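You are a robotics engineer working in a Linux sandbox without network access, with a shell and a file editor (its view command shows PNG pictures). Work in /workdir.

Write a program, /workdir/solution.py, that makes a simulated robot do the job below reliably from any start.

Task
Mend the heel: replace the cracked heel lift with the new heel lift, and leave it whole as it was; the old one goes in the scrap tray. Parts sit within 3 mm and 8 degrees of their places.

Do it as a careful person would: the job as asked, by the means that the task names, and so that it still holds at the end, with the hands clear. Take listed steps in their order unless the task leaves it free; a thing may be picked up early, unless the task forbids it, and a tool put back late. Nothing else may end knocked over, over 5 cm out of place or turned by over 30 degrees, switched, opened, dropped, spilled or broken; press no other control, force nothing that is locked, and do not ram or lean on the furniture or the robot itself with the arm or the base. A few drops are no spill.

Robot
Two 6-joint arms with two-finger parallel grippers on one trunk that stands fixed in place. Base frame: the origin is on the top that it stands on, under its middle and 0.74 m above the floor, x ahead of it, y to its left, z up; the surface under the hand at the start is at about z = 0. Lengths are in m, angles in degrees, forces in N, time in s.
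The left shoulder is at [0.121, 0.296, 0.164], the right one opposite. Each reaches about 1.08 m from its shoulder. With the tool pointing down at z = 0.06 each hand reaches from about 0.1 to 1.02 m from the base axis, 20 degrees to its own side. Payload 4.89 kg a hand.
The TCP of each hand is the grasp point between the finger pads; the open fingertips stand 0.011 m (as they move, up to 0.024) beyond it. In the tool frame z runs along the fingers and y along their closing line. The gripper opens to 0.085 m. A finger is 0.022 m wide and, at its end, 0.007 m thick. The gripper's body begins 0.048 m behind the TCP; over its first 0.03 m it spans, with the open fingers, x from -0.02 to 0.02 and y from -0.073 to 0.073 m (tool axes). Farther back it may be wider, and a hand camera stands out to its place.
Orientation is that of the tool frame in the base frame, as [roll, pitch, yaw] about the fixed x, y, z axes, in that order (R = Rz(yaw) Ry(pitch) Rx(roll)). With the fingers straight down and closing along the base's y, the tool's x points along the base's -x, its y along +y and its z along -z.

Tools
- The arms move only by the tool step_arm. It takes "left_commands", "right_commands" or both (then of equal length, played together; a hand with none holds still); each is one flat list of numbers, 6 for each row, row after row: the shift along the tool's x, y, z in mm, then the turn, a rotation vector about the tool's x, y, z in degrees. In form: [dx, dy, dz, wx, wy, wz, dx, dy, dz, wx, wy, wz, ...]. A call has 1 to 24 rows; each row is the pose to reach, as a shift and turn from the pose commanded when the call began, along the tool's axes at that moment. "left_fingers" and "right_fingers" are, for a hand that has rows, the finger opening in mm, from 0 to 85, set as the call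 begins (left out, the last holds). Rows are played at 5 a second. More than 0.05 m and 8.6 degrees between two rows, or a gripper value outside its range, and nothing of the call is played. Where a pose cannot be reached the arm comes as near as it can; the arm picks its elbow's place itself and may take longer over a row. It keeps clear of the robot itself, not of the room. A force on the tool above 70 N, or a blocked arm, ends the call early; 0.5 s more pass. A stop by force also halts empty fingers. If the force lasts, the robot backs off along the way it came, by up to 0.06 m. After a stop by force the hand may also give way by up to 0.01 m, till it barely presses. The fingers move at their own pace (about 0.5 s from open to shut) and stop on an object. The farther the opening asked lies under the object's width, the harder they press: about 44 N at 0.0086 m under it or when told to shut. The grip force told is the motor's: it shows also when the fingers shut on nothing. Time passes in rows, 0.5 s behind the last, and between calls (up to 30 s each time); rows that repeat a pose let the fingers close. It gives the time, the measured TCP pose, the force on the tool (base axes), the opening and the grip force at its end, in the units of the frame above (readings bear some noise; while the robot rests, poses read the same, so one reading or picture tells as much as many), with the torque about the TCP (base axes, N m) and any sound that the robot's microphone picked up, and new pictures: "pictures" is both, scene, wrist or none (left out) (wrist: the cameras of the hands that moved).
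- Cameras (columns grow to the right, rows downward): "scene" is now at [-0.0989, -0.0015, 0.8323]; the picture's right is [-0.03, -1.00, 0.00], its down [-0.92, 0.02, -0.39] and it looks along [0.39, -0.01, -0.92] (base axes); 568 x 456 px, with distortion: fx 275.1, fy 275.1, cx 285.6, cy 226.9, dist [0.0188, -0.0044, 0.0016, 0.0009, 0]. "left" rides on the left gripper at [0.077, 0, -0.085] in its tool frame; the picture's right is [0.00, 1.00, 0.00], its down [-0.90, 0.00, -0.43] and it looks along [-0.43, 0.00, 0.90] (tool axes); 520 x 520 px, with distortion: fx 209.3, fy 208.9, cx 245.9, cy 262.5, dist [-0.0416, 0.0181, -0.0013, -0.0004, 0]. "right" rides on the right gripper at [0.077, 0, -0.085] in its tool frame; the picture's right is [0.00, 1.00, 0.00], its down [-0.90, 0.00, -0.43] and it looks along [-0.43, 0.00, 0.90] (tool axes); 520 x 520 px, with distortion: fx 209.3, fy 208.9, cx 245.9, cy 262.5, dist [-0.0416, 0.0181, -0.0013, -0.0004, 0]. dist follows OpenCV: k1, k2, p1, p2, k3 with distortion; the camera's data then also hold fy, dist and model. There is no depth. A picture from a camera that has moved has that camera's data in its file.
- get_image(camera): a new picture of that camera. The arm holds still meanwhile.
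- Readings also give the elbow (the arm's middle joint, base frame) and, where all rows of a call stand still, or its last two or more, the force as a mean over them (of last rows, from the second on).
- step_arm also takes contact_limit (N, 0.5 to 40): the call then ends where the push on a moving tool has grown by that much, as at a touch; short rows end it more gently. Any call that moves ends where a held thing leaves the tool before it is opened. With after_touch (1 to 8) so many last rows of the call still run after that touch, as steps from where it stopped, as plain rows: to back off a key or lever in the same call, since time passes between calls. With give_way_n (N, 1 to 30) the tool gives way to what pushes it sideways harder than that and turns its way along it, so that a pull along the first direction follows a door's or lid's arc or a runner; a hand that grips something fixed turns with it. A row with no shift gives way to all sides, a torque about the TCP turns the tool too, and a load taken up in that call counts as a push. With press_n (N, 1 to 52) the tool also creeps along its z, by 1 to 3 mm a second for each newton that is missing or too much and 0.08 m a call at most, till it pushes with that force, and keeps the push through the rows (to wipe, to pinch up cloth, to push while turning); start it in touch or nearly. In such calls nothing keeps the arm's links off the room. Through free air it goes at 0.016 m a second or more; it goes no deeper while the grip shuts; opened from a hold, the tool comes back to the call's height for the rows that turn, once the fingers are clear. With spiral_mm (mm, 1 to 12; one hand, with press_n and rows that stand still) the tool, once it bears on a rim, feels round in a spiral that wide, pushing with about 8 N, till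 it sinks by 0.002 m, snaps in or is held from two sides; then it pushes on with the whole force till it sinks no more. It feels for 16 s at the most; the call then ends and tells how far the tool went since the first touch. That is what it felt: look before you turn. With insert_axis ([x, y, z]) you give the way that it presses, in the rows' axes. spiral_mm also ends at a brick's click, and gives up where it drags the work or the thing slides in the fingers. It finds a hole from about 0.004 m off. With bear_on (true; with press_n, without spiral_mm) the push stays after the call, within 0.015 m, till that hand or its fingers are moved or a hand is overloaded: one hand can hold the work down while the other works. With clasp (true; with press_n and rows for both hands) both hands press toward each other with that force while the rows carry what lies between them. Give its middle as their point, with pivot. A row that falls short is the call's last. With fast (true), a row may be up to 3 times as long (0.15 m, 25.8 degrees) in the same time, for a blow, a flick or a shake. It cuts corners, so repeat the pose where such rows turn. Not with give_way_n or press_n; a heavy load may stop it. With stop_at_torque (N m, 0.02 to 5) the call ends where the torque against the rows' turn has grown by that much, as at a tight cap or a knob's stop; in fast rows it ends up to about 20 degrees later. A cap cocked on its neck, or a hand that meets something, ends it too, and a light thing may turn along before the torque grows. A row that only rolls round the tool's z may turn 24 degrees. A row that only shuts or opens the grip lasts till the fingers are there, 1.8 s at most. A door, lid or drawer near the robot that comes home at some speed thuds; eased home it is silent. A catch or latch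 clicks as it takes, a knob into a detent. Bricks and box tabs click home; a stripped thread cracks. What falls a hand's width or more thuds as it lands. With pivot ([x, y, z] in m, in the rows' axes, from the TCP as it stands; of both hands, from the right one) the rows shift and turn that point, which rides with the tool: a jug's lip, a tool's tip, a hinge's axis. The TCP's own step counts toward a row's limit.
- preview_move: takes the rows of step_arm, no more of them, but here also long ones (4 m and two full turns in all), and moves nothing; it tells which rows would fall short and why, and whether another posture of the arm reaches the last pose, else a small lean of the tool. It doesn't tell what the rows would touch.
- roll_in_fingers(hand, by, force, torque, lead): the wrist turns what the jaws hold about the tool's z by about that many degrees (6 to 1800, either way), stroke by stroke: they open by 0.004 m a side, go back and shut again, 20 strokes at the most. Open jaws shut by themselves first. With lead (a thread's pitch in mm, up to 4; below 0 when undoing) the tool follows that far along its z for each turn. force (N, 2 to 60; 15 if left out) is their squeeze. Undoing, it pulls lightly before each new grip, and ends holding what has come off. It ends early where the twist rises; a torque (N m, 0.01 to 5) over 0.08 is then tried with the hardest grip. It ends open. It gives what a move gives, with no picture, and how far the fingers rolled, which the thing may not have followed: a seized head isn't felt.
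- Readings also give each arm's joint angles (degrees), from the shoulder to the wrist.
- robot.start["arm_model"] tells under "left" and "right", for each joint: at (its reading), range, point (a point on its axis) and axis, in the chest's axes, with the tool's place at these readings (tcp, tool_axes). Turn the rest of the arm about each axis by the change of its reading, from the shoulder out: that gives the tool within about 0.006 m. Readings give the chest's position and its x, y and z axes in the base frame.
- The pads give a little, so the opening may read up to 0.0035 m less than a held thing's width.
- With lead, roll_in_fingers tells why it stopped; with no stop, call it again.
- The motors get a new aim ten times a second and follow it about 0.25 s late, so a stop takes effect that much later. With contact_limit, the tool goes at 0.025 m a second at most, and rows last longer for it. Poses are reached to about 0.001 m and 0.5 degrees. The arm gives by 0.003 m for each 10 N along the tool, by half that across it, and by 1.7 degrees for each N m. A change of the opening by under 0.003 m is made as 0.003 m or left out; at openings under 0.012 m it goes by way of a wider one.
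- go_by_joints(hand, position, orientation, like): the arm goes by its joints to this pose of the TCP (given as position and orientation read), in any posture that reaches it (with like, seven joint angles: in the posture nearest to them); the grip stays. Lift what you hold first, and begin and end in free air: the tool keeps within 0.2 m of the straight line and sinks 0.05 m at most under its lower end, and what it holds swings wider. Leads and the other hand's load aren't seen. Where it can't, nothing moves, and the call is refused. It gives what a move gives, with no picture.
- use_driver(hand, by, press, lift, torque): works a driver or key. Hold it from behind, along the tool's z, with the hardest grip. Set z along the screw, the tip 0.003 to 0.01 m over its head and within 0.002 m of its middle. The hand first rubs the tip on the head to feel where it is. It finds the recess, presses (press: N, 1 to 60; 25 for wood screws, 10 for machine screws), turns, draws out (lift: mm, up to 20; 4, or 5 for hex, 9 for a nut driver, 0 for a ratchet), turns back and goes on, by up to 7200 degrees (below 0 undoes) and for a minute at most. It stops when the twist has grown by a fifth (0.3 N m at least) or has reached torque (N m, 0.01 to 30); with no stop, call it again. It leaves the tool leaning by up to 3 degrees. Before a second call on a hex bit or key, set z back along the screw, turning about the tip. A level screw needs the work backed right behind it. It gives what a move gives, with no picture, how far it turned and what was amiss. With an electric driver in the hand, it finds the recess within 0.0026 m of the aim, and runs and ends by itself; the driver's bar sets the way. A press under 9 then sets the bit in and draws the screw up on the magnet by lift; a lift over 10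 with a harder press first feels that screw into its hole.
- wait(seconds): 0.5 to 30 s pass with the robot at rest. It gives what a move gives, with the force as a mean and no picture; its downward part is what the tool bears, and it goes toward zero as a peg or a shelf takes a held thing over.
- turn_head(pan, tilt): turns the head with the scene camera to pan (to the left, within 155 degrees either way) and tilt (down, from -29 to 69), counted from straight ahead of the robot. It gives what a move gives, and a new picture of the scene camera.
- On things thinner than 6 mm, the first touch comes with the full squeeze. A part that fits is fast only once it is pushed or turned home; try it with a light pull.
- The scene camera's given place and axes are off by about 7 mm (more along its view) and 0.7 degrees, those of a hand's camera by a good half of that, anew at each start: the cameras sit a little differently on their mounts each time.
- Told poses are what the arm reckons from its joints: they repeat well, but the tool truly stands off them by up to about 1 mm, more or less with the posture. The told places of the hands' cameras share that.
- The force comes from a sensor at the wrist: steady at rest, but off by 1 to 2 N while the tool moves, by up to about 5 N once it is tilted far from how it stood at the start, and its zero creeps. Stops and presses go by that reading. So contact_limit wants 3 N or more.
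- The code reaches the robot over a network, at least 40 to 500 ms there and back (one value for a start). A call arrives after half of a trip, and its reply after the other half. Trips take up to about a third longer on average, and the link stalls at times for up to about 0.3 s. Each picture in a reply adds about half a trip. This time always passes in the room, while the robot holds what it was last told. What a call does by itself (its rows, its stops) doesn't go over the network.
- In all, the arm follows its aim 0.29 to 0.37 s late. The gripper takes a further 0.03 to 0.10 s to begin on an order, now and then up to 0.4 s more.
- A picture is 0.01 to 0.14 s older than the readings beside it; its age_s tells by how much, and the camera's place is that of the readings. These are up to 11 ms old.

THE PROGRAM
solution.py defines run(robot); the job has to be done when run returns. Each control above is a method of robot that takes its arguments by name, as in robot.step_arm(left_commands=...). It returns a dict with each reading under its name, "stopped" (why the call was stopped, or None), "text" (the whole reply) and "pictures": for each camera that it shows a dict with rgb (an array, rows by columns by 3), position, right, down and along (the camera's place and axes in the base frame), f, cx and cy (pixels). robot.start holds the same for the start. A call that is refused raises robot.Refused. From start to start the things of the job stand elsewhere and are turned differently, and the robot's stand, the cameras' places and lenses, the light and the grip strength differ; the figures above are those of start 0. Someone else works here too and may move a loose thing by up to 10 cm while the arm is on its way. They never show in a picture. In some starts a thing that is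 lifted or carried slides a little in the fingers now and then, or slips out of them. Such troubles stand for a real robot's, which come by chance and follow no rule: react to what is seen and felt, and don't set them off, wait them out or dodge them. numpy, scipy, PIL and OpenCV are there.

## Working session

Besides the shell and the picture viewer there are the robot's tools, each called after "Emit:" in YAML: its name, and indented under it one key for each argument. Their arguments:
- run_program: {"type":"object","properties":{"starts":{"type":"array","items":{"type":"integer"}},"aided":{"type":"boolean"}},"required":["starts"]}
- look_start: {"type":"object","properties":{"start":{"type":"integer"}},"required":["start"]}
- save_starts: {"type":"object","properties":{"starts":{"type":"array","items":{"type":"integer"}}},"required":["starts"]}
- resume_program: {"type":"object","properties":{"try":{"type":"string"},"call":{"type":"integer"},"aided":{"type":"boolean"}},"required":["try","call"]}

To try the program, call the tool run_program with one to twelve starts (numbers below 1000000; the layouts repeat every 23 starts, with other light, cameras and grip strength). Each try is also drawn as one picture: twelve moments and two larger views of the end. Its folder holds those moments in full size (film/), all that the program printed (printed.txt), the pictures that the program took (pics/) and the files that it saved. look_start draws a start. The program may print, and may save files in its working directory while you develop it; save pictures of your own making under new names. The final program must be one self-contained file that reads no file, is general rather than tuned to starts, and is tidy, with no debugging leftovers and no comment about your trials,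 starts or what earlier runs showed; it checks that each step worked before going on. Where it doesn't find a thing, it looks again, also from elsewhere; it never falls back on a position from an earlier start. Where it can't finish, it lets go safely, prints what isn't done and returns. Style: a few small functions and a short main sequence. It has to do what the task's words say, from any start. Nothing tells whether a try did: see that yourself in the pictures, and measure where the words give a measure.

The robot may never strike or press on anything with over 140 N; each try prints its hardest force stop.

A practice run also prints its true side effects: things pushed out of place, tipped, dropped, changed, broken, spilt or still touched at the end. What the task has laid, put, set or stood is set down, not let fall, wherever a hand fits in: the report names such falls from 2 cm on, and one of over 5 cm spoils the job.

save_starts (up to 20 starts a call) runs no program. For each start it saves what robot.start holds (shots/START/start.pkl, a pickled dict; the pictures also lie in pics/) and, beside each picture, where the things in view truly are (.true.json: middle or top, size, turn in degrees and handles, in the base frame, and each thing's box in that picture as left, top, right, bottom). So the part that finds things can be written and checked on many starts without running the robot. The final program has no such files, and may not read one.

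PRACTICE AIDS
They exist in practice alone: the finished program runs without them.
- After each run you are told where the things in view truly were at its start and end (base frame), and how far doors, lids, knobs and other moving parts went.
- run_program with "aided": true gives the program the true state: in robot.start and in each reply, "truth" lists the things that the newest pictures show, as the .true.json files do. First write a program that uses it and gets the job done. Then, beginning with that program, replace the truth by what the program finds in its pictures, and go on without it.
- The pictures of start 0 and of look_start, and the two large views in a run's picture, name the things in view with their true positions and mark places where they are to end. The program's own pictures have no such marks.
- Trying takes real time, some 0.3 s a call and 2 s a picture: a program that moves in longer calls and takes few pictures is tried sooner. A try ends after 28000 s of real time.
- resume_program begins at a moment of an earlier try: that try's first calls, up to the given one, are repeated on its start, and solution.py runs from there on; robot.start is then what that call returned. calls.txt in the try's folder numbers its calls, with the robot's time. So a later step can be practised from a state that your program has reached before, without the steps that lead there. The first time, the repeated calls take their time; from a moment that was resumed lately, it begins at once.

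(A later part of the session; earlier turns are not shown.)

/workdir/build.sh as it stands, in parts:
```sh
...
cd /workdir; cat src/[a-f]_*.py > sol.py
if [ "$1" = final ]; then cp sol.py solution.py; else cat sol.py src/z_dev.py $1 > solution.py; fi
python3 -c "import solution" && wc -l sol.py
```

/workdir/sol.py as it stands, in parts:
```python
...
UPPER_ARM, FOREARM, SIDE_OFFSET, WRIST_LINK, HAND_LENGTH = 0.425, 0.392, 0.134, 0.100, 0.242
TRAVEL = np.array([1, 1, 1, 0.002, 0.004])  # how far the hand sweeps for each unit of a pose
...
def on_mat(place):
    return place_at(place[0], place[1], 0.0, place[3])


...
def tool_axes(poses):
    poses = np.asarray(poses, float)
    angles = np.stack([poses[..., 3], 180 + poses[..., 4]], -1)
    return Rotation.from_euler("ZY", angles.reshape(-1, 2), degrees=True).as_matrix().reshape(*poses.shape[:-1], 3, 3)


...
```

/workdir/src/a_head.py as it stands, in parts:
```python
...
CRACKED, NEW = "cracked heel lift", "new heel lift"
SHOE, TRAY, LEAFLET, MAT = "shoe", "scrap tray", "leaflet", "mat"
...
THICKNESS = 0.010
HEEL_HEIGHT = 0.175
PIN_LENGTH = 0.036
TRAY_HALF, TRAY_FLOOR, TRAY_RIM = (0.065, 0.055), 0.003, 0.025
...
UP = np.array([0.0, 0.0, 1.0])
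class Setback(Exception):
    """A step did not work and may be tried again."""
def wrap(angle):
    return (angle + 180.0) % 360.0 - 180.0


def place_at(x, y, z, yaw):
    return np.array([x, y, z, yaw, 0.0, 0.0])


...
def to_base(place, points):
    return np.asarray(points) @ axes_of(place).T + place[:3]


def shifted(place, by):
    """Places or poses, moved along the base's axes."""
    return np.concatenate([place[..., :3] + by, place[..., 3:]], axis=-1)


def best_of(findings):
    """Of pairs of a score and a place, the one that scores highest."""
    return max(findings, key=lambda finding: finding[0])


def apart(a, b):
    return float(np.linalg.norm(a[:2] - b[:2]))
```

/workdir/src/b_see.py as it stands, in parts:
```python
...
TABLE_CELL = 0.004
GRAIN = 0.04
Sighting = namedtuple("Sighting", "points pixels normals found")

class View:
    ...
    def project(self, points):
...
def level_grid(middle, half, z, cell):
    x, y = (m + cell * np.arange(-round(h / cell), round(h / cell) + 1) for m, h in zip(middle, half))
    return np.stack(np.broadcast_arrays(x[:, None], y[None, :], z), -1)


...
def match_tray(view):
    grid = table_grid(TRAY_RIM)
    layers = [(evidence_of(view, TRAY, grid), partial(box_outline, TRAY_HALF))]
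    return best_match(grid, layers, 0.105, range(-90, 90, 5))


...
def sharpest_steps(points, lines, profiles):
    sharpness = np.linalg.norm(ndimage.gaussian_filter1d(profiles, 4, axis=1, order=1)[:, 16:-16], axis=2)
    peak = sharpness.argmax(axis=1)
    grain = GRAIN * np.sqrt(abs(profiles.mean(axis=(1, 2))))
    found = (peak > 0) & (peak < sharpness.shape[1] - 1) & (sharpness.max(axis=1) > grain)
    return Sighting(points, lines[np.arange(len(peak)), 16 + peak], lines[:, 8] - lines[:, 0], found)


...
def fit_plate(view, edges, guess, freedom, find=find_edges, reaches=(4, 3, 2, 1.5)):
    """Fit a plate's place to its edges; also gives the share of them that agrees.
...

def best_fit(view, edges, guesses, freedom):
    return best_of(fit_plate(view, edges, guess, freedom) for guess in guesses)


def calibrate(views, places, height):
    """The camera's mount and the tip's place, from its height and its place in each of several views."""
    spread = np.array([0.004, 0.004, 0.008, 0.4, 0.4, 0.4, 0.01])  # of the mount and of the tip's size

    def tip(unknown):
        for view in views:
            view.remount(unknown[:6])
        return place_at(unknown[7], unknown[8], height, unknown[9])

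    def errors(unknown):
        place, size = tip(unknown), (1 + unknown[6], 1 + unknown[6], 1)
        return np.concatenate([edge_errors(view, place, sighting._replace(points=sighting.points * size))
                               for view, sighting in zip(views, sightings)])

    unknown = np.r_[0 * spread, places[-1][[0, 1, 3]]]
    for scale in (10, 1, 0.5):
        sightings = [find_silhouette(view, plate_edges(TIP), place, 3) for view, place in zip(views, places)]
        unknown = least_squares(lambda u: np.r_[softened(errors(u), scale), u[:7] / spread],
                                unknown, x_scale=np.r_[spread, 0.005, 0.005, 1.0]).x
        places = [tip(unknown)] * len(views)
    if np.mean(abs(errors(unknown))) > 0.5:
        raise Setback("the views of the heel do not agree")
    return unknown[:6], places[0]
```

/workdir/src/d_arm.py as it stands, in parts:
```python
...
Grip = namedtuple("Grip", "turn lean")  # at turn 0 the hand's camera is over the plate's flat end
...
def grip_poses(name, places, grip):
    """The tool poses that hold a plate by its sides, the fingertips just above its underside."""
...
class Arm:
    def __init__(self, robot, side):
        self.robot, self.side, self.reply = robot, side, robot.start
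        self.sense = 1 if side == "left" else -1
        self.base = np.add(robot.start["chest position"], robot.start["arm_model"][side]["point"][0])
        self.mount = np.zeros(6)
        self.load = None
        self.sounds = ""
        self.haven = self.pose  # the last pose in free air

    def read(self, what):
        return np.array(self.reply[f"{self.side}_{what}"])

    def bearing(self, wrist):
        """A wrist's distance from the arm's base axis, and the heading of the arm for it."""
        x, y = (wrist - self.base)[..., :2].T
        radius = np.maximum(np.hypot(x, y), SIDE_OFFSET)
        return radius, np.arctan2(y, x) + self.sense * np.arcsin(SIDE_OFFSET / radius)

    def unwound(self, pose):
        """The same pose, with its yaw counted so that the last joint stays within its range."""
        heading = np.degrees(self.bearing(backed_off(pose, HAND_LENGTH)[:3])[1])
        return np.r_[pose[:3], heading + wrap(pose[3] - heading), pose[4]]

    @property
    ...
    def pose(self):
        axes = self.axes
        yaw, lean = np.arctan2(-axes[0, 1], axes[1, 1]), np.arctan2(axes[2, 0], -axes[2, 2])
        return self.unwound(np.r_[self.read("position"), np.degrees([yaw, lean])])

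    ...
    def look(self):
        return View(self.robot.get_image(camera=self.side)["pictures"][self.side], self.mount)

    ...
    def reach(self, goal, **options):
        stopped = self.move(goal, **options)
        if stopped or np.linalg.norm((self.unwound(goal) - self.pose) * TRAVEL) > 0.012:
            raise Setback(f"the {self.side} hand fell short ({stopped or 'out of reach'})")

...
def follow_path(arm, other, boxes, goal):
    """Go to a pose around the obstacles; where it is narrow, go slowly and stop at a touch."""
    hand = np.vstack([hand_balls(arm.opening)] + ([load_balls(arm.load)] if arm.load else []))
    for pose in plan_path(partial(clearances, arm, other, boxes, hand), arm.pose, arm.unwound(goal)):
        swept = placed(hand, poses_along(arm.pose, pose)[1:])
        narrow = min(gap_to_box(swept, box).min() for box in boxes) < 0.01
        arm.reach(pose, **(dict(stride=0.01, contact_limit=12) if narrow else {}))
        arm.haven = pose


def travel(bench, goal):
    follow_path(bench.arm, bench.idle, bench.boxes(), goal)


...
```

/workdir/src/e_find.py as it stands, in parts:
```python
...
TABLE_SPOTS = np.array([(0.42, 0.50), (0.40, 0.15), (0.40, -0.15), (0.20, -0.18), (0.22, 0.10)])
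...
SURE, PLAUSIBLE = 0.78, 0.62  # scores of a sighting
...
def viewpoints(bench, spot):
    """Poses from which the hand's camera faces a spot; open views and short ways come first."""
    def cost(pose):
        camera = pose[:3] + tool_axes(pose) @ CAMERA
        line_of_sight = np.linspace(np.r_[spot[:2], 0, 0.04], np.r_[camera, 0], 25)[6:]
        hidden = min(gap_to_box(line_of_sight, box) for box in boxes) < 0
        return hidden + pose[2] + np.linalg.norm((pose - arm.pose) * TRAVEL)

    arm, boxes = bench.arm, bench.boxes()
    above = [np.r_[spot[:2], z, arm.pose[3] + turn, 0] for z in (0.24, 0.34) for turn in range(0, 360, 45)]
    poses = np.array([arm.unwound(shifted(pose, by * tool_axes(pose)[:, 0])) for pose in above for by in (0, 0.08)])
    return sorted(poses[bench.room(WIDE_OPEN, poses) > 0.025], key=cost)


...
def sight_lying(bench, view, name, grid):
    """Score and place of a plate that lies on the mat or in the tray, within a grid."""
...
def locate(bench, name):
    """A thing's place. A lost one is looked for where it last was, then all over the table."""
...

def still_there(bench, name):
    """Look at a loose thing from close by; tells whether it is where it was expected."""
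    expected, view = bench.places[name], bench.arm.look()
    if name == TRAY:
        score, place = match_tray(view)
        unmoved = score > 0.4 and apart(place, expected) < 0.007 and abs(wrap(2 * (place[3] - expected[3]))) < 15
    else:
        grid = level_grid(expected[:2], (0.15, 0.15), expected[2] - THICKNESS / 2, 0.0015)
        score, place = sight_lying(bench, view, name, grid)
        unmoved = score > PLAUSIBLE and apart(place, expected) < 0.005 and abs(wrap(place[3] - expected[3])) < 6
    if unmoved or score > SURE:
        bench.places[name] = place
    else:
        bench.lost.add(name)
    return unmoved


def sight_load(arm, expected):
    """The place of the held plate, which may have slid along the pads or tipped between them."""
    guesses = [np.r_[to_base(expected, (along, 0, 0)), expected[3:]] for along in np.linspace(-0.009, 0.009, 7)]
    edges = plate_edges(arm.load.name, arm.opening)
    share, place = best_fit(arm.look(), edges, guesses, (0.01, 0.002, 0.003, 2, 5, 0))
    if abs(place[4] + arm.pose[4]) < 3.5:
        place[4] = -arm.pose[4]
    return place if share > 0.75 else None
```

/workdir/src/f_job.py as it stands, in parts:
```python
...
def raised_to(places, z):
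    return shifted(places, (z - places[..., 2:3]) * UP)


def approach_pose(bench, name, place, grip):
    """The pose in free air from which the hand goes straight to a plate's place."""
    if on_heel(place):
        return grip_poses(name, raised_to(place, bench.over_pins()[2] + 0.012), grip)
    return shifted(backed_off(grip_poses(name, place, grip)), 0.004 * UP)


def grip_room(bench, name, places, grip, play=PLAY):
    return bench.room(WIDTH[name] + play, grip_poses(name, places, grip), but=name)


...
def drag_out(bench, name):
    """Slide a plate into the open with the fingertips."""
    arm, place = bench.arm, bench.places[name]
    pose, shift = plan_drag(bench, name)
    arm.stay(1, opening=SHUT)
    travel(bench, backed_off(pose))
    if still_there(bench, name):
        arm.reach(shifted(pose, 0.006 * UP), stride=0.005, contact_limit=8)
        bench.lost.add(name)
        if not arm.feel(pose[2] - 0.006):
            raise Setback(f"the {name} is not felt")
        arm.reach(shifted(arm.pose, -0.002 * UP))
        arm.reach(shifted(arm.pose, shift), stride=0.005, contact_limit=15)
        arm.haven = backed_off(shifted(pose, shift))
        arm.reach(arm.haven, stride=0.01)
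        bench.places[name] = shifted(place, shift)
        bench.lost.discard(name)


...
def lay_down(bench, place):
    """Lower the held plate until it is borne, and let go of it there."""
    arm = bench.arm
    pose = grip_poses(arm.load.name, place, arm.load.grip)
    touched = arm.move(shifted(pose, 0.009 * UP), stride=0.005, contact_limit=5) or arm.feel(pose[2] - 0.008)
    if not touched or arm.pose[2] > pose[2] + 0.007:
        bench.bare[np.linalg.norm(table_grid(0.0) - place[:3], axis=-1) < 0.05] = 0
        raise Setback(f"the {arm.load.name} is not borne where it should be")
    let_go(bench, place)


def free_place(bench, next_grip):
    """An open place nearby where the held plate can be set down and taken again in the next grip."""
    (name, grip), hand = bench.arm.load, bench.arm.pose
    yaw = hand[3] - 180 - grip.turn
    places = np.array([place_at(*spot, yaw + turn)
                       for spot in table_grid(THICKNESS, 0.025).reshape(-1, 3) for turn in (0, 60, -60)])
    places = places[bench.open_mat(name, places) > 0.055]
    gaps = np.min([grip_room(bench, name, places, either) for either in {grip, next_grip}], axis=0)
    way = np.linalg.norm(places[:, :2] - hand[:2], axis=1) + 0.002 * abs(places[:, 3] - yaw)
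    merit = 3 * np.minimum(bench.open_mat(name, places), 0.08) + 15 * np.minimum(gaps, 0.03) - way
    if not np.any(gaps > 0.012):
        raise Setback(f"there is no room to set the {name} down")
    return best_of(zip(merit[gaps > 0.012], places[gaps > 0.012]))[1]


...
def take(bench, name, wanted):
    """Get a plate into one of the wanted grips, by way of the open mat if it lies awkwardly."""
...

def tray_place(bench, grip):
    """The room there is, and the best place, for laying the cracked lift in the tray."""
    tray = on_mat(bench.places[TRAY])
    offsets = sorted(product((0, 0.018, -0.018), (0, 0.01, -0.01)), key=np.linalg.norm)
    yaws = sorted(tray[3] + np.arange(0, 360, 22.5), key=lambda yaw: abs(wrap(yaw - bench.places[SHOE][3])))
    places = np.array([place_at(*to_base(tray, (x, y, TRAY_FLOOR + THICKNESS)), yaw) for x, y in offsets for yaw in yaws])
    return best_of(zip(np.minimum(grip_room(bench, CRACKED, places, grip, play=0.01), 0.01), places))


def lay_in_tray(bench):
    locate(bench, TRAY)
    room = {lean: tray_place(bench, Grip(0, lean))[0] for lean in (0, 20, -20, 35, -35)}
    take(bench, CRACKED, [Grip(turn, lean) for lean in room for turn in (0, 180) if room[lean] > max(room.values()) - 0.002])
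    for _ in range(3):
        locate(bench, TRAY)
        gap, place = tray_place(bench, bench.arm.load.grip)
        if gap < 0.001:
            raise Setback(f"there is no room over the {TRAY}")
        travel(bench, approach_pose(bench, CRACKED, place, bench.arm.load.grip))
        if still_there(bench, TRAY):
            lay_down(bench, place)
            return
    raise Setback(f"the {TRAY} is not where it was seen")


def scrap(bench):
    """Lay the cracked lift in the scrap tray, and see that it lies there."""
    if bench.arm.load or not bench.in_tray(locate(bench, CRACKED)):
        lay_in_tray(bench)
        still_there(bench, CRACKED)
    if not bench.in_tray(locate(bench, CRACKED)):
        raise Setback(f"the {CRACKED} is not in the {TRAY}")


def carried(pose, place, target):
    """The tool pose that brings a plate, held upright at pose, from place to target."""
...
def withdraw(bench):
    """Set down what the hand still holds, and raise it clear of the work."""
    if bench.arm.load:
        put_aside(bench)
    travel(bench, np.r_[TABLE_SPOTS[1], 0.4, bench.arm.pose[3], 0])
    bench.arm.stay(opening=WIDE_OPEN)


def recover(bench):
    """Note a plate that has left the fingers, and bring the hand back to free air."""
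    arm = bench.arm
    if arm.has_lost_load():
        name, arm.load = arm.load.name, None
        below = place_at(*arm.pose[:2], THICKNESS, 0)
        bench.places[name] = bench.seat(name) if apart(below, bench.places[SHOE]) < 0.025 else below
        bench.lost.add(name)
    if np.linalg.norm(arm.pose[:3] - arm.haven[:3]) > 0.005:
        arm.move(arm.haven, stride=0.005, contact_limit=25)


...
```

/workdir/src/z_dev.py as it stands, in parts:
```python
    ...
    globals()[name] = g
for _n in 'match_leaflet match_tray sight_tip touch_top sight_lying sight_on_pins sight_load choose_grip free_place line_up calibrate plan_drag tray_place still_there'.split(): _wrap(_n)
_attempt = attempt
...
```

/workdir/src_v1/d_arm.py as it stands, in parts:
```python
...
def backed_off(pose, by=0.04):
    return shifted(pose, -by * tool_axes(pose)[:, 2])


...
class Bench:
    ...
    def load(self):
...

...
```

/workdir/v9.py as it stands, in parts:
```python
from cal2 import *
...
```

```bash
cd /workdir; python3 - <<'EOF'
p='src/b_see.py'; s=open(p).read()
s=s.replace("GRAIN = 0.04\n","").replace("grain = GRAIN *","grain = 0.04 *")
i=s.index("def best_fit"); j=s.index("def calibrate")
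s=s[:i]+'''def shows_holes(view, place):
    """Whether two dark pin holes are seen where a lift at this place has them."""
    points = [[(x, y, 0) for y in (0, 0.004, -0.004)] for x in (PIN_OFFSET, -PIN_OFFSET)]
    pixels = view.project(to_base(place, points)).astype(np.float32)
    light = cv2.remap(view.light, pixels, None, cv2.INTER_LINEAR).sum(axis=2)
    return np.all(light[:, 0] < 0.7 * light[:, 1:].min(axis=1))


def best_fit(view, edges, guesses, freedom):
    fits = [fit_plate(view, edges, guess, freedom) for guess in guesses]
    return best_of((share + 0.15 * shows_holes(view, place), place) for share, place in fits)


'''+s[j:]
open(p,'w').write(s)
p='src/a_head.py'; s=open(p).read()
s=s.replace("PIN_LENGTH = 0.036","PIN_LENGTH, PIN_OFFSET = 0.036, 0.0115")
open(p,'w').write(s)

p='src/d_arm.py'; s=open(p).read()
s=s.replace('''    def unwound(self, pose):
        """The same pose, with its yaw counted so that the last joint stays within its range."""
        heading = np.degrees(self.bearing(backed_off(pose, HAND_LENGTH)[:3])[1])
        return np.r_[pose[:3], heading + wrap(pose[3] - heading), pose[4]]
''','''    def unwound(self, poses):
        """The same poses, with their yaw counted so that the last joint stays within its range."""
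        poses = np.array(poses, float)
        heading = np.degrees(self.bearing(backed_off(poses, HAND_LENGTH)[..., :3])[1])
        poses[..., 3] = heading + wrap(poses[..., 3] - heading)
        return poses

    def way_to(self, poses):
        return np.linalg.norm((self.unwound(poses) - self.pose) * TRAVEL, axis=-1)
''')
s=s.replace("np.linalg.norm((self.unwound(goal) - self.pose) * TRAVEL) > 0.012","self.way_to(goal) > 0.012")
s=s.replace("        self.haven = self.pose  # the last pose in free air\n","        self.haven = None  # the pose in free air from which the hand has gone close to things\n")
s=s.replace('''        arm.reach(pose, **(dict(stride=0.01, contact_limit=12) if narrow else {}))
        arm.haven = pose
''','''        arm.haven = arm.pose if narrow else None
        arm.reach(pose, **(dict(stride=0.01, contact_limit=12) if narrow else {}))
    arm.haven = goal
''')
open(p,'w').write(s)

p='src/e_find.py'; s=open(p).read()
s=s.replace("np.linalg.norm((pose - arm.pose) * TRAVEL)","arm.way_to(pose)")
s=s.replace("arm.unwound(shifted(pose, by * tool_axes(pose)[:, 0]))","shifted(pose, by * tool_axes(pose)[:, 0])")
i=s.index("def still_there"); j=s.index("def sight_load")
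s=s[:i]+'''def plate_still_there(bench, name):
    """Look at a lying plate from close by; tells whether it is where it was expected."""
    expected = bench.places[name]
    grid = level_grid(expected[:2], (0.15, 0.15), expected[2] - THICKNESS / 2, 0.0015)
    score, place = sight_lying(bench, bench.arm.look(), name, grid)
    unmoved = score > PLAUSIBLE and apart(place, expected) < 0.005 and abs(wrap(place[3] - expected[3])) < 6
    if unmoved or score > SURE:
        bench.places[name] = place
    else:
        bench.lost.add(name)
    return unmoved


def tray_still_there(bench):
    """Look at the tray from close by, where the hand hides a good part of it."""
    score, place = match_tray(bench.arm.look())
    return score > 0.4 and apart(place, bench.places[TRAY]) < 0.015


'''+s[j:]
open(p,'w').write(s)

p='src/f_job.py'; s=open(p).read()
s=s.replace("still_there(bench, name)","plate_still_there(bench, name)").replace("still_there(bench, CRACKED)","plate_still_there(bench, CRACKED)")
s=s.replace("shifted(pose, 0.009 * UP), stride=0.005, contact_limit=5","shifted(pose, 0.01 * UP), stride=0.005, contact_limit=5").replace("arm.pose[2] > pose[2] + 0.007","arm.pose[2] > pose[2] + 0.015")
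s=s.replace('''    way = np.linalg.norm(places[:, :2] - hand[:2], axis=1) + 0.002 * abs(places[:, 3] - yaw)
''','''    way = bench.arm.way_to(raised_to(grip_poses(name, places, grip), hand[2]))
''')
i=s.index("def tray_place"); j=s.index("def scrap")
s=s[:i]+'''def tray_place(bench, grip):
    """The room there is, and the best place, for laying the cracked lift in the tray."""
    tray = on_mat(bench.places[TRAY])
    places = np.array([place_at(*to_base(tray, (x, y, TRAY_FLOOR + THICKNESS)), tray[3] + turn)
                       for x, y, turn in product((0, 0.018, -0.018), (0, 0.01, -0.01), np.arange(0, 360, 22.5))])
    gaps = np.minimum(grip_room(bench, CRACKED, places, grip, play=0.01), 0.01)
    way = bench.arm.way_to(grip_poses(CRACKED, places, grip))
    best = np.argmax(gaps - 0.1 * np.linalg.norm((places - tray)[:, :2], axis=1) - 0.002 * way)
    return gaps[best], places[best]


def go_over_tray(bench):
    """Bring the held plate over the tray; gives the place where it is to lie."""
    locate(bench, TRAY)
    gap, place = tray_place(bench, bench.arm.load.grip)
    if gap < 0.001:
        raise Setback(f"there is no room over the {TRAY}")
    travel(bench, approach_pose(bench, CRACKED, place, bench.arm.load.grip))
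    return place


def lay_in_tray(bench):
    bench.lost.add(TRAY)
    locate(bench, TRAY)
    room = {lean: tray_place(bench, Grip(0, lean))[0] for lean in (0, 20, -20, 35, -35)}
    leans = [lean for lean in room if room[lean] > max(room.values()) - 0.002]
    take(bench, CRACKED, [Grip(turn, lean) for lean in leans for turn in (0, 180)])
    place = go_over_tray(bench)
    if not tray_still_there(bench):
        bench.lost.add(TRAY)
        place = go_over_tray(bench)
    lay_down(bench, place)


'''+s[j:]
s=s.replace("    travel(bench, np.r_[TABLE_SPOTS[1], 0.4, bench.arm.pose[3], 0])\n","    travel(bench, raised_to(viewpoints(bench, TABLE_SPOTS[1])[0], 0.4))\n")
s=s.replace("    if np.linalg.norm(arm.pose[:3] - arm.haven[:3]) > 0.005:","    if arm.haven is not None and arm.way_to(arm.haven) > 0.005:")
open(p,'w').write(s)
p='src/z_dev.py'; s=open(p).read()
s=s.replace("tray_place still_there","plate_still_there go_over_tray")
open(p,'w').write(s)
EOF
./build.sh; python3 v9.py .04 runs/014_*
```

```text
1180 sol.py
GRAIN 0.04
new 0.97/0.80 0.91/0.79 0.90/0.78 0.95/0.82
med 0.91/0.75 0.87/0.79 0.91/0.63 0.87/0.79
nar 0.93/0.79 0.86/0.87 0.95/0.80 0.95/0.69 0.94/0.83
rub 0.85/0.62 0.86/0.63 0.85/0.75 0.94/0.64
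```

Emit:
run_program:
  starts: [4,11,8,9,13,14,21,16]
  aided: true

```text
start 4: the program ran to its end; ended at 854 s after 547 calls; force stops 0; side effects: none; picture: runs/015_start4/film.png
truly, at the start (base frame, m): new heel lift middle [0.191, -0.023, 0.005], turned -105.0 degrees; medium heel lift middle [0.23, 0.21, 0.15], turned -90.0 degrees; narrow heel lift middle [0.23, 0.21, 0.16], turned -90.0 degrees; rubber heel tip middle [0.23, 0.21, 0.17], turned -90.0 degrees; cracked heel lift middle [0.23, 0.21, 0.14], turned -90.0 degrees; heel scrap top [0.206, -0.188, 0.004], turned -95.0 degrees; leaflet middle [0.574, 0.31, 0.133], turned -86.0 degrees
truly, at the end (base frame, m): new heel lift middle [0.23, 0.21, 0.14], turned -90.0 degrees; medium heel lift middle [0.158, 0.208, 0.009], turned -70.0 degrees; narrow heel lift middle [0.375, 0.175, 0.005], turned -90.0 degrees; rubber heel tip middle [0.325, 0.3, 0.005], turned -90.0 degrees; cracked heel lift middle [0.202, -0.188, 0.009], turned -140.0 degrees; heel scrap top [0.206, -0.188, 0.004], turned -95.0 degrees; leaflet middle [0.574, 0.31, 0.133], turned -86.0 degrees
fit the medium heel lift: the medium heel lift has left the fingers
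fit the medium heel lift: the medium heel lift cannot be gripped as needed
fit the medium heel lift: the medium heel lift cannot be gripped as needed
fit the medium heel lift: the medium heel lift cannot be gripped as needed
fit the medium heel lift: the medium heel lift cannot be gripped as needed
fit the medium heel lift: the medium heel lift cannot be gripped as needed
fit the medium heel lift: the medium heel lift cannot be gripped as needed
Not done: fit the medium heel lift; fit the narrow heel lift; fasten the rubber heel tip

start 11: the program ran to its end; ended at 356 s after 188 calls; force stops 0; side effects: none; picture: runs/015_start11/film.png
truly, at the start (base frame, m): new heel lift middle [0.335, -0.097, 0.005], turned -15.0 degrees; medium heel lift middle [0.23, 0.01, 0.15], turned -90.0 degrees; narrow heel lift middle [0.23, 0.01, 0.16], turned -90.0 degrees; rubber heel tip middle [0.23, 0.01, 0.17], turned -90.0 degrees; cracked heel lift middle [0.23, 0.01, 0.14], turned -90.0 degrees; heel scrap top [0.258, -0.25, 0.004], turned -168.0 degrees; leaflet middle [0.506, -0.043, 0.133], turned -88.0 degrees
truly, at the end (base frame, m): new heel lift middle [0.23, 0.01, 0.14], turned -91.0 degrees; medium heel lift middle [0.23, 0.01, 0.15], turned -90.0 degrees; narrow heel lift middle [0.23, 0.01, 0.16], turned -91.0 degrees; rubber heel tip middle [0.23, 0.01, 0.17], turned -90.0 degrees; cracked heel lift middle [0.257, -0.252, 0.009], turned -80.0 degrees; heel scrap top [0.258, -0.25, 0.004], turned -168.0 degrees; leaflet middle [0.506, -0.043, 0.133], turned -88.0 degrees
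The heel is mended.

start 8: the program ran to its end; ended at 356 s after 176 calls; force stops 0; side effects: none; picture: runs/015_start8/film.png
truly, at the start (base frame, m): new heel lift middle [0.137, -0.049, 0.005], turned -130.0 degrees; medium heel lift middle [0.28, 0.16, 0.15], turned -90.0 degrees; narrow heel lift middle [0.28, 0.16, 0.16], turned -90.0 degrees; rubber heel tip middle [0.28, 0.16, 0.17], turned -90.0 degrees; cracked heel lift middle [0.28, 0.16, 0.14], turned -90.0 degrees; heel scrap top [0.333, -0.097, 0.004], turned -87.0 degrees; leaflet middle [0.593, 0.07, 0.133], turned -105.0 degrees
truly, at the end (base frame, m): new heel lift middle [0.28, 0.16, 0.14], turned -90.0 degrees; medium heel lift middle [0.28, 0.159, 0.15], turned -90.0 degrees; narrow heel lift middle [0.28, 0.16, 0.16], turned -90.0 degrees; rubber heel tip middle [0.28, 0.16, 0.17], turned -90.0 degrees; cracked heel lift middle [0.334, -0.096, 0.009], turned -175.0 degrees; heel scrap top [0.333, -0.097, 0.004], turned -87.0 degrees; leaflet middle [0.593, 0.07, 0.133], turned -105.0 degrees
The heel is mended.

start 9: the program ran to its end; ended at 319 s after 183 calls; force stops 0; side effects: none; picture: runs/015_start9/film.png
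truly, at the start (base frame, m): new heel lift middle [0.112, -0.073, 0.005], turned 145.0 degrees; medium heel lift middle [0.28, 0.16, 0.15], turned -90.0 degrees; narrow heel lift middle [0.28, 0.16, 0.16], turned -90.0 degrees; rubber heel tip middle [0.28, 0.16, 0.17], turned -90.0 degrees; cracked heel lift middle [0.28, 0.16, 0.14], turned -90.0 degrees; heel scrap top [0.293, -0.16, 0.004], turned 116.0 degrees; leaflet middle [0.55, 0.243, 0.133], turned -69.0 degrees; rolled belt middle [0.68, 0.62, 0.017], turned 53.0 degrees
truly, at the end (base frame, m): new heel lift middle [0.28, 0.16, 0.14], turned -91.0 degrees; medium heel lift middle [0.28, 0.16, 0.15], turned -90.0 degrees; narrow heel lift middle [0.28, 0.159, 0.16], turned -90.0 degrees; rubber heel tip middle [0.28, 0.16, 0.17], turned -90.0 degrees; cracked heel lift middle [0.29, -0.157, 0.009], turned -110.0 degrees; heel scrap top [0.293, -0.16, 0.004], turned 116.0 degrees; leaflet middle [0.55, 0.243, 0.133], turned -69.0 degrees
The heel is mended.

start 13: the program ran to its end; ended at 308 s after 162 calls; force stops 0; side effects: none; picture: runs/015_start13/film.png
truly, at the start (base frame, m): new heel lift middle [0.217, -0.196, 0.005], turned -77.0 degrees; medium heel lift middle [0.28, 0.16, 0.15], turned -90.0 degrees; narrow heel lift middle [0.28, 0.16, 0.16], turned -90.0 degrees; rubber heel tip middle [0.28, 0.16, 0.17], turned -90.0 degrees; cracked heel lift middle [0.28, 0.16, 0.14], turned -90.0 degrees; heel scrap top [0.167, 0.043, 0.004], turned 127.0 degrees; leaflet middle [0.544, 0.173, 0.133], turned -83.0 degrees; polish tin lid middle [0.68, -0.33, 0.019], turned -90.0 degrees; polish tin middle [0.68, -0.33, 0.011], turned -90.0 degrees
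truly, at the end (base frame, m): new heel lift middle [0.28, 0.159, 0.14], turned -91.0 degrees; medium heel lift middle [0.28, 0.16, 0.15], turned -90.0 degrees; narrow heel lift middle [0.28, 0.16, 0.16], turned -90.0 degrees; rubber heel tip middle [0.28, 0.16, 0.17], turned -90.0 degrees; cracked heel lift middle [0.158, 0.039, 0.009], turned -122.0 degrees; heel scrap top [0.167, 0.043, 0.004], turned 127.0 degrees; leaflet middle [0.544, 0.173, 0.133], turned -83.0 degrees
The heel is mended.

start 14: the program ran to its end; ended at 357 s after 203 calls; force stops 0; side effects: none; picture: runs/015_start14/film.png
truly, at the start (base frame, m): new heel lift middle [0.131, 0.164, 0.005], turned -131.0 degrees; medium heel lift middle [0.23, 0.21, 0.15], turned -90.0 degrees; narrow heel lift middle [0.23, 0.21, 0.16], turned -90.0 degrees; rubber heel tip middle [0.23, 0.21, 0.17], turned -90.0 degrees; cracked heel lift middle [0.23, 0.21, 0.14], turned -90.0 degrees; heel scrap top [0.245, -0.063, 0.004], turned -88.0 degrees; leaflet middle [0.484, 0.161, 0.133], turned -101.0 degrees; scrap tray middle [0.245, -0.063, 0.013], turned -88.0 degrees
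truly, at the end (base frame, m): new heel lift middle [0.23, 0.21, 0.14], turned -90.0 degrees; medium heel lift middle [0.23, 0.21, 0.15], turned -90.0 degrees; narrow heel lift middle [0.23, 0.209, 0.16], turned -90.0 degrees; rubber heel tip middle [0.23, 0.21, 0.17], turned -90.0 degrees; cracked heel lift middle [0.243, -0.082, 0.009], turned 50.0 degrees; heel scrap top [0.245, -0.063, 0.004], turned -88.0 degrees; leaflet middle [0.484, 0.161, 0.133], turned -101.0 degrees; scrap tray middle [0.245, -0.063, 0.013], turned -88.0 degrees
fit the new heel lift: the fingers have not closed on the new heel lift
The heel is mended.

start 21: the program ran to its end; ended at 290 s after 162 calls; force stops 0; side effects: none; picture: runs/015_start21/film.png
truly, at the start (base frame, m): new heel lift middle [0.34, -0.18, 0.005], turned -66.0 degrees; medium heel lift middle [0.28, 0.16, 0.15], turned -90.0 degrees; narrow heel lift middle [0.28, 0.16, 0.16], turned -90.0 degrees; rubber heel tip middle [0.28, 0.16, 0.17], turned -90.0 degrees; cracked heel lift middle [0.28, 0.16, 0.14], turned -90.0 degrees; heel scrap top [0.501, -0.114, 0.004], turned -52.0 degrees; leaflet middle [0.541, 0.213, 0.133], turned -100.0 degrees; scrap tray middle [0.501, -0.114, 0.013], turned -52.0 degrees
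truly, at the end (base frame, m): new heel lift middle [0.28, 0.16, 0.14], turned -90.0 degrees; medium heel lift middle [0.28, 0.159, 0.15], turned -90.0 degrees; narrow heel lift middle [0.281, 0.159, 0.16], turned -90.0 degrees; rubber heel tip middle [0.28, 0.16, 0.17], turned -91.0 degrees; cracked heel lift middle [0.491, -0.118, 0.009], turned -162.0 degrees; heel scrap top [0.501, -0.114, 0.004], turned -52.0 degrees; leaflet middle [0.541, 0.213, 0.133], turned -100.0 degrees
The heel is mended.

start 16: the program ran to its end; ended at 281 s after 161 calls; force stops 0; side effects: none; picture: runs/015_start16/film.png
truly, at the start (base frame, m): new heel lift middle [0.367, 0.102, 0.005], turned 106.0 degrees; medium heel lift middle [0.23, 0.21, 0.15], turned -90.0 degrees; narrow heel lift middle [0.23, 0.21, 0.16], turned -90.0 degrees; rubber heel tip middle [0.23, 0.21, 0.17], turned -90.0 degrees; cracked heel lift middle [0.23, 0.21, 0.14], turned -90.0 degrees; heel scrap top [0.318, -0.165, 0.004], turned -112.0 degrees; leaflet middle [0.576, 0.162, 0.133], turned -98.0 degrees
truly, at the end (base frame, m): new heel lift middle [0.23, 0.209, 0.14], turned -90.0 degrees; medium heel lift middle [0.23, 0.21, 0.15], turned -90.0 degrees; narrow heel lift middle [0.23, 0.209, 0.16], turned -90.0 degrees; rubber heel tip middle [0.23, 0.21, 0.17], turned -90.0 degrees; cracked heel lift middle [0.318, -0.166, 0.009], turned -65.0 degrees; heel scrap top [0.318, -0.165, 0.004], turned -112.0 degrees; leaflet middle [0.576, 0.162, 0.133], turned -98.0 degrees
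The heel is mended.
```

```bash
cd /workdir && ls && wc -l src/* && cat build.sh && cat src/a_head.py src/b_see.py
```

```text
ar.sh
build.sh
cal.py
cal2.py
cal3.py
cal4.py
cal5.py
carve.py
f2.py
f3.py
feas.py
fit0.py
geo.py
lg.sh
lib0.py
m0.png
mont.py
o1
o2
pics
runs
shots
show.py
slides.py
sol.py
sol_keep.py
solution.py
src
src_v1
start0
t1.py
t_room.py
t_see.py
tr.py
v1.png
v1.py
v2.py
v3.py
v4.py
v5.py
v6.py
v7.py
v8.py
v9.py
x1.py
   83 src/a_head.py
  241 src/b_see.py
  187 src/c_room.py
  192 src/d_arm.py
  168 src/e_find.py
  309 src/f_job.py
   56 src/z_dev.py
 1236 total
#!/bin/bash
cd /workdir; cat src/[a-f]_*.py > sol.py
if [ "$1" = final ]; then cp sol.py solution.py; else cat sol.py src/z_dev.py $1 > solution.py; fi
python3 -c "import solution" && wc -l sol.py
"""Replace the cracked lift in the heel of a shoe that stands sole up on a last.

The heel is a stack of D-shaped plates on two pins. The plates above the cracked lift are set
aside on the mat, the cracked lift goes into the scrap tray, the stack is built up again on the
new lift, and the rubber tip is pressed home.

Lengths are in m and angles in degrees, in the base frame.
A place is [x, y, z, yaw, pitch, roll]; a plate's is the middle of its top, x toward its flat edge.
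A pose of a tool is [x, y, z, yaw, lean]; the lean is a turn about the fingers' closing line.
"""
from collections import namedtuple
from functools import cache, partial
from itertools import chain, product

import cv2
import numpy as np
from scipy import ndimage
from scipy.optimize import least_squares
from scipy.sparse.csgraph import dijkstra
from scipy.spatial.distance import cdist
from scipy.spatial.transform import Rotation

TIP, NARROW, MEDIUM = "rubber heel tip", "narrow heel lift", "medium heel lift"
CRACKED, NEW = "cracked heel lift", "new heel lift"
SHOE, TRAY, LEAFLET, MAT = "shoe", "scrap tray", "leaflet", "mat"

WIDTH = {TIP: 0.046, NARROW: 0.049, MEDIUM: 0.052, CRACKED: 0.055, NEW: 0.055}
LEVEL = {TIP: 3, NARROW: 2, MEDIUM: 1, CRACKED: 0, NEW: 0}
THICKNESS = 0.010
HEEL_HEIGHT = 0.175
PIN_LENGTH, PIN_OFFSET = 0.036, 0.0115
TRAY_HALF, TRAY_FLOOR, TRAY_RIM = (0.065, 0.055), 0.003, 0.025
LEAFLET_HALF, LEAFLET_HEIGHT = (0.21, 0.067), 0.265

# Bounds of log(red / green), log(blue / green) and log(green), counted from those of the mat.
COLOUR = {
    MAT: ((-0.40, -0.25, -1.6), (0.18, 0.12, 0.8)),
    TRAY: ((0.42, -4.00, -1.2), (1.10, -0.56, 1.0)),
    SHOE: ((0.45, -0.60, -0.4), (0.80, -0.24, 0.8)),
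    NEW: ((0.48, -0.72, -0.7), (0.85, -0.28, 0.9)),
    NARROW: ((0.33, -0.38, -0.3), (0.55, -0.11, 1.2)),
    MEDIUM: ((0.60, -0.70, -1.8), (1.40, -0.14, -0.2)),
    CRACKED: ((0.27, -0.28, -1.2), (0.60, 0.06, 0.2)),
    TIP: ((0.24, -0.22, -2.6), (0.60, 0.14, -0.3)),
}
WIDE_OPEN, SHUT = 0.085, 0.015
UP = np.array([0.0, 0.0, 1.0])


class Setback(Exception):
    """A step did not work and may be tried again."""


def wrap(angle):
    return (angle + 180.0) % 360.0 - 180.0


def place_at(x, y, z, yaw):
    return np.array([x, y, z, yaw, 0.0, 0.0])


def axes_of(place):
    return Rotation.from_euler("ZYX", place[3:], degrees=True).as_matrix()


def to_base(place, points):
    return np.asarray(points) @ axes_of(place).T + place[:3]


def shifted(place, by):
    """Places or poses, moved along the base's axes."""
    return np.concatenate([place[..., :3] + by, place[..., 3:]], axis=-1)


def best_of(findings):
    """Of pairs of a score and a place, the one that scores highest."""
    return max(findings, key=lambda finding: finding[0])


def apart(a, b):
    return float(np.linalg.norm(a[:2] - b[:2]))


# ---------------------------------------------------------------- seeing

TABLE_CELL = 0.004
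Sighting = namedtuple("Sighting", "points pixels normals found")


class View:
    """A picture with its camera; mount is the camera's shift and turn in its own axes."""

    def __init__(self, picture, mount=np.zeros(6)):
        self.picture = picture
        rgb = np.asarray(picture["rgb"], np.float32)
        self.light = cv2.GaussianBlur(128 * (rgb / 128) ** 2.2, (0, 0), 0.7)
        red, green, blue = cv2.split(np.log(cv2.GaussianBlur(rgb, (0, 0), 1.0) + 3))
        tone = np.dstack([red - green, blue - green, green])
        teal = (tone[..., 0] < -0.1) & (tone[..., 0] + tone[..., 1] < -0.22) & (tone[..., 1] < 0.07)
        self.tone = tone - np.median(tone[teal] if teal.any() else tone.reshape(-1, 3), axis=0)
        self.remount(mount)

    def remount(self, mount):
        told = np.column_stack([self.picture[axis] for axis in ("right", "down", "along")])
        self.position = self.picture["position"] + told @ mount[:3]
        self.axes = told @ Rotation.from_rotvec(mount[3:], degrees=True).as_matrix()

    def project(self, points):
        local = (points - self.position) @ self.axes
        depth = np.maximum(local[..., 2], 1e-3)
        x, y = np.clip(local[..., 0] / depth, -2, 2), np.clip(local[..., 1] / depth, -2, 2)
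        lens = self.picture
        k1, k2, p1, p2, k3 = lens.get("dist", np.zeros(5))
        r2 = np.minimum(x * x + y * y, 3.5)
        radial = 1 + r2 * (k1 + r2 * (k2 + r2 * k3))
        u = x * radial + 2 * p1 * x * y + p2 * (r2 + 2 * x * x)
        v = y * radial + 2 * p2 * x * y + p1 * (r2 + 2 * y * y)
        return np.stack([u * lens["f"] + lens["cx"], v * lens.get("fy", lens["f"]) + lens["cy"]], -1)

    def shows(self, names, grid):
        """For each name, how far its colour is seen at the points of a grid (0 to 1)."""
        pixels = self.project(grid).astype(np.float32)
        masks = [cv2.inRange(self.tone, *COLOUR[name]).astype(np.float32) / 255 for name in names]
        return [cv2.remap(mask, pixels, None, cv2.INTER_LINEAR) for mask in masks]


def level_grid(middle, half, z, cell):
    x, y = (m + cell * np.arange(-round(h / cell), round(h / cell) + 1) for m, h in zip(middle, half))
    return np.stack(np.broadcast_arrays(x[:, None], y[None, :], z), -1)


def table_grid(z, cell=TABLE_CELL):
    return level_grid((0.35, 0.1), (0.45, 0.8), z, cell)


def plate_outline(width, x, y):
    """Signed distance from a plate's outline."""
    return np.where(x < 0, np.hypot(x, y), np.maximum(x, abs(y))) - width / 2


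def box_outline(half, x, y):
    return np.maximum(abs(x) - half[0], abs(y) - half[1])


def forepart_outline(x, y):
    return (np.hypot((x - 0.148) / 0.072, y / 0.045) - 1) * 0.05


def stencil(outline, extent, yaw, cell):
    """Weights that add up to 1/2 inside an outline and to -1/2 in a band around it."""
    local = level_grid((0, 0), (extent, extent), 0.0, cell) @ axes_of(place_at(0, 0, 0, yaw))
    distance = outline(local[..., 0], local[..., 1])
    inside = np.clip(-distance / 0.004, 0, 1) * (distance > -0.03)
    around = np.clip(distance / 0.004, 0, 1) * (distance < 0.011)
    return (inside / inside.sum() - around / around.sum()).astype(np.float32) / 2


def best_match(grid, layers, extent, yaws):
    """Score and place at which outlines best fit their evidence; layers pairs the two."""
    cell = grid[1, 0, 0] - grid[0, 0, 0]
    best = (-np.inf, None)
    for yaw in yaws:
        score = np.mean([cv2.filter2D(evidence, -1, stencil(outline, extent, yaw, cell),
                                      borderType=cv2.BORDER_REPLICATE)
                         for evidence, outline in layers], axis=0)
        peak = np.unravel_index(score.argmax(), score.shape)
        if score[peak] > best[0]:
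            best = (float(score[peak]), place_at(*grid[peak], yaw))
    return best


def evidence_of(view, name, grid):
    """1 where a thing's colour is seen, -1 on bare ground, near 0 where it may be hidden."""
    own, mat, tray = view.shows((name, MAT, TRAY), grid)
    return own - (1 - own) * (0.2 + 0.8 * np.maximum(mat, tray))


def match_shoe(view):
    grid = table_grid(HEEL_HEIGHT - 0.005)
    tip = 2 * view.shows([TIP], grid)[0] - 1
    layers = [(tip, partial(plate_outline, WIDTH[TIP])), (evidence_of(view, SHOE, grid), forepart_outline)]
    return best_match(grid, layers, 0.24, range(-180, 180, 5))


def match_tray(view):
    grid = table_grid(TRAY_RIM)
    layers = [(evidence_of(view, TRAY, grid), partial(box_outline, TRAY_HALF))]
    return best_match(grid, layers, 0.105, range(-90, 90, 5))


def match_leaflet(bare):
    """The leaflet faces the robot and hides a long box of the mat from all sides."""
    layers = [(1 - 2 * bare, partial(box_outline, LEAFLET_HALF))]
    return best_match(table_grid(0.0), layers, 0.24, range(-150, -29, 2))


def match_plate(view, name, grid, yaws=range(-180, 180, 10), taken=()):
    """Best match for a plate on a grid, leaving out the places that other plates have taken."""
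    evidence = evidence_of(view, name, grid)
    for other in taken:
        evidence[np.linalg.norm(grid - other[:3], axis=-1) < 0.022] = -1
    return best_match(grid, [(evidence, partial(plate_outline, WIDTH[name]))], 0.055, yaws)


def plate_rim(width):
    """Points along the top edge of a plate, and their outward directions."""
    arc = np.radians(np.linspace(90, 270, 31))
    round_end = np.column_stack([np.cos(arc), np.sin(arc)])
    sides = [(along, side) for side in (1, -1) for along in np.linspace(0.08, 0.9, 10)]
    flat_end = [(1, across) for across in np.linspace(-0.88, 0.88, 18)]
    points = np.vstack([round_end, sides, flat_end]) * width / 2
    outward = np.vstack([round_end, [(0, side) for _, side in sides], [(1, 0)] * len(flat_end)])
    return np.pad(points, ((0, 0), (0, 1))), np.pad(outward, ((0, 0), (0, 1)))


def plate_edges(name, opening=1.0):
    """The upper and lower edge of a plate, whose wall flares; between the fingers it may be squeezed."""
    squeeze = (1, min((opening + 0.0002) / WIDTH[name], 1), 1)
    upper, outward = plate_rim(WIDTH[name] - 0.0023)
    lower = plate_rim(WIDTH[name] + 0.0002)[0] - THICKNESS * UP
    return np.array([upper, lower]) * squeeze, outward


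def cross_sections(view, edges, place, reach):
    """Short lines of pixels that cross a plate's edges outward, their colours, and how wide its wall looks."""
    points, outward = edges
    pixels = view.project(to_base(place, points))
    along = view.project(to_base(place, points + 1e-4 * np.cross(UP, outward))) - pixels
    normals = along[..., ::-1] * (-1, 1) / (np.linalg.norm(along, axis=-1, keepdims=True) + 1e-12)
    lines = pixels[:, :, None] + np.arange(-reach - 2, reach + 2.01, 0.125)[:, None] * normals[:, :, None]
    colours = [cv2.remap(view.light, edge, None, cv2.INTER_CUBIC, borderMode=cv2.BORDER_REPLICATE)
               for edge in lines.astype(np.float32)]
    return lines, np.array(colours), np.sum((pixels[1] - pixels[0]) * normals[0], axis=-1)


def sharpest_steps(points, lines, profiles):
    sharpness = np.linalg.norm(ndimage.gaussian_filter1d(profiles, 4, axis=1, order=1)[:, 16:-16], axis=2)
    peak = sharpness.argmax(axis=1)
    grain = 0.04 * np.sqrt(abs(profiles.mean(axis=(1, 2))))
    found = (peak > 0) & (peak < sharpness.shape[1] - 1) & (sharpness.max(axis=1) > grain)
    return Sighting(points, lines[np.arange(len(peak)), 16 + peak], lines[:, 8] - lines[:, 0], found)


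def find_edges(view, edges, place, reach):
    """The sharpest change of colour within reach pixels of each visible point of a plate's edges."""
    lines, colours, wall = cross_sections(view, edges, place, reach)
    distinct = np.array([(wall < 1) | (wall > 3), wall > 3])
    vivid = colours - 0.6 * colours.mean(axis=-1, keepdims=True)
    return sharpest_steps(edges[0][distinct], lines[distinct], vivid[distinct])


def find_silhouette(view, edges, place, reach):
    """Where a dark plate first gives way to something lighter, within reach pixels of its outline."""
    lines, colours, wall = cross_sections(view, edges, place, reach)
    outermost = np.array([wall < 0, wall >= 0])
    lightest_yet = np.maximum.accumulate(colours[..., 1:2], axis=2)
    return sharpest_steps(edges[0][outermost], lines[outermost], lightest_yet[outermost])


def edge_errors(view, place, sighting):
    offsets = view.project(to_base(place, sighting.points)) - sighting.pixels
    return np.sum(offsets * sighting.normals, axis=1) * sighting.found


def softened(errors, scale):
    """Errors reshaped so that stray ones count for little in a least-squares fit."""
    return np.sign(errors) * scale * np.sqrt(np.log1p((errors / scale) ** 2))


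def fit_plate(view, edges, guess, freedom, find=find_edges, reaches=(4, 3, 2, 1.5)):
    """Fit a plate's place to its edges; also gives the share of them that agrees.

    freedom tells how far the plate may be off the guess along its own axes and in its angles.
    """
    def moved(change):
        return np.r_[to_base(guess, change[:3] * freedom[:3]), guess[3:] + change[3:] * freedom[3:]]

    change = np.zeros(6)
    for reach in reaches:
        sighting = find(view, edges, moved(change), reach)
        change = least_squares(lambda c: np.r_[softened(edge_errors(view, moved(c), sighting), reach / 3), c],
                               change, xtol=1e-3, ftol=1e-4).x
    agrees = sighting.found & (abs(edge_errors(view, moved(change), sighting)) < 0.8)
    return float(agrees.mean()), moved(change)


def shows_holes(view, place):
    """Whether two dark pin holes are seen where a lift at this place has them."""
    points = [[(x, y, 0) for y in (0, 0.004, -0.004)] for x in (PIN_OFFSET, -PIN_OFFSET)]
    pixels = view.project(to_base(place, points)).astype(np.float32)
    light = cv2.remap(view.light, pixels, None, cv2.INTER_LINEAR).sum(axis=2)
    return np.all(light[:, 0] < 0.7 * light[:, 1:].min(axis=1))


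def best_fit(view, edges, guesses, freedom):
    fits = [fit_plate(view, edges, guess, freedom) for guess in guesses]
    return best_of((share + 0.15 * shows_holes(view, place), place) for share, place in fits)


def calibrate(views, places, height):
    """The camera's mount and the tip's place, from its height and its place in each of several views."""
    spread = np.array([0.004, 0.004, 0.008, 0.4, 0.4, 0.4, 0.01])  # of the mount and of the tip's size

    def tip(unknown):
        for view in views:
            view.remount(unknown[:6])
        return place_at(unknown[7], unknown[8], height, unknown[9])

    def errors(unknown):
        place, size = tip(unknown), (1 + unknown[6], 1 + unknown[6], 1)
        return np.concatenate([edge_errors(view, place, sighting._replace(points=sighting.points * size))
                               for view, sighting in zip(views, sightings)])

    unknown = np.r_[0 * spread, places[-1][[0, 1, 3]]]
    for scale in (10, 1, 0.5):
        sightings = [find_silhouette(view, plate_edges(TIP), place, 3) for view, place in zip(views, places)]
        unknown = least_squares(lambda u: np.r_[softened(errors(u), scale), u[:7] / spread],
                                unknown, x_scale=np.r_[spread, 0.005, 0.005, 1.0]).x
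        places = [tip(unknown)] * len(views)
    if np.mean(abs(errors(unknown))) > 0.5:
        raise Setback("the views of the heel do not agree")
    return unknown[:6], places[0]
```

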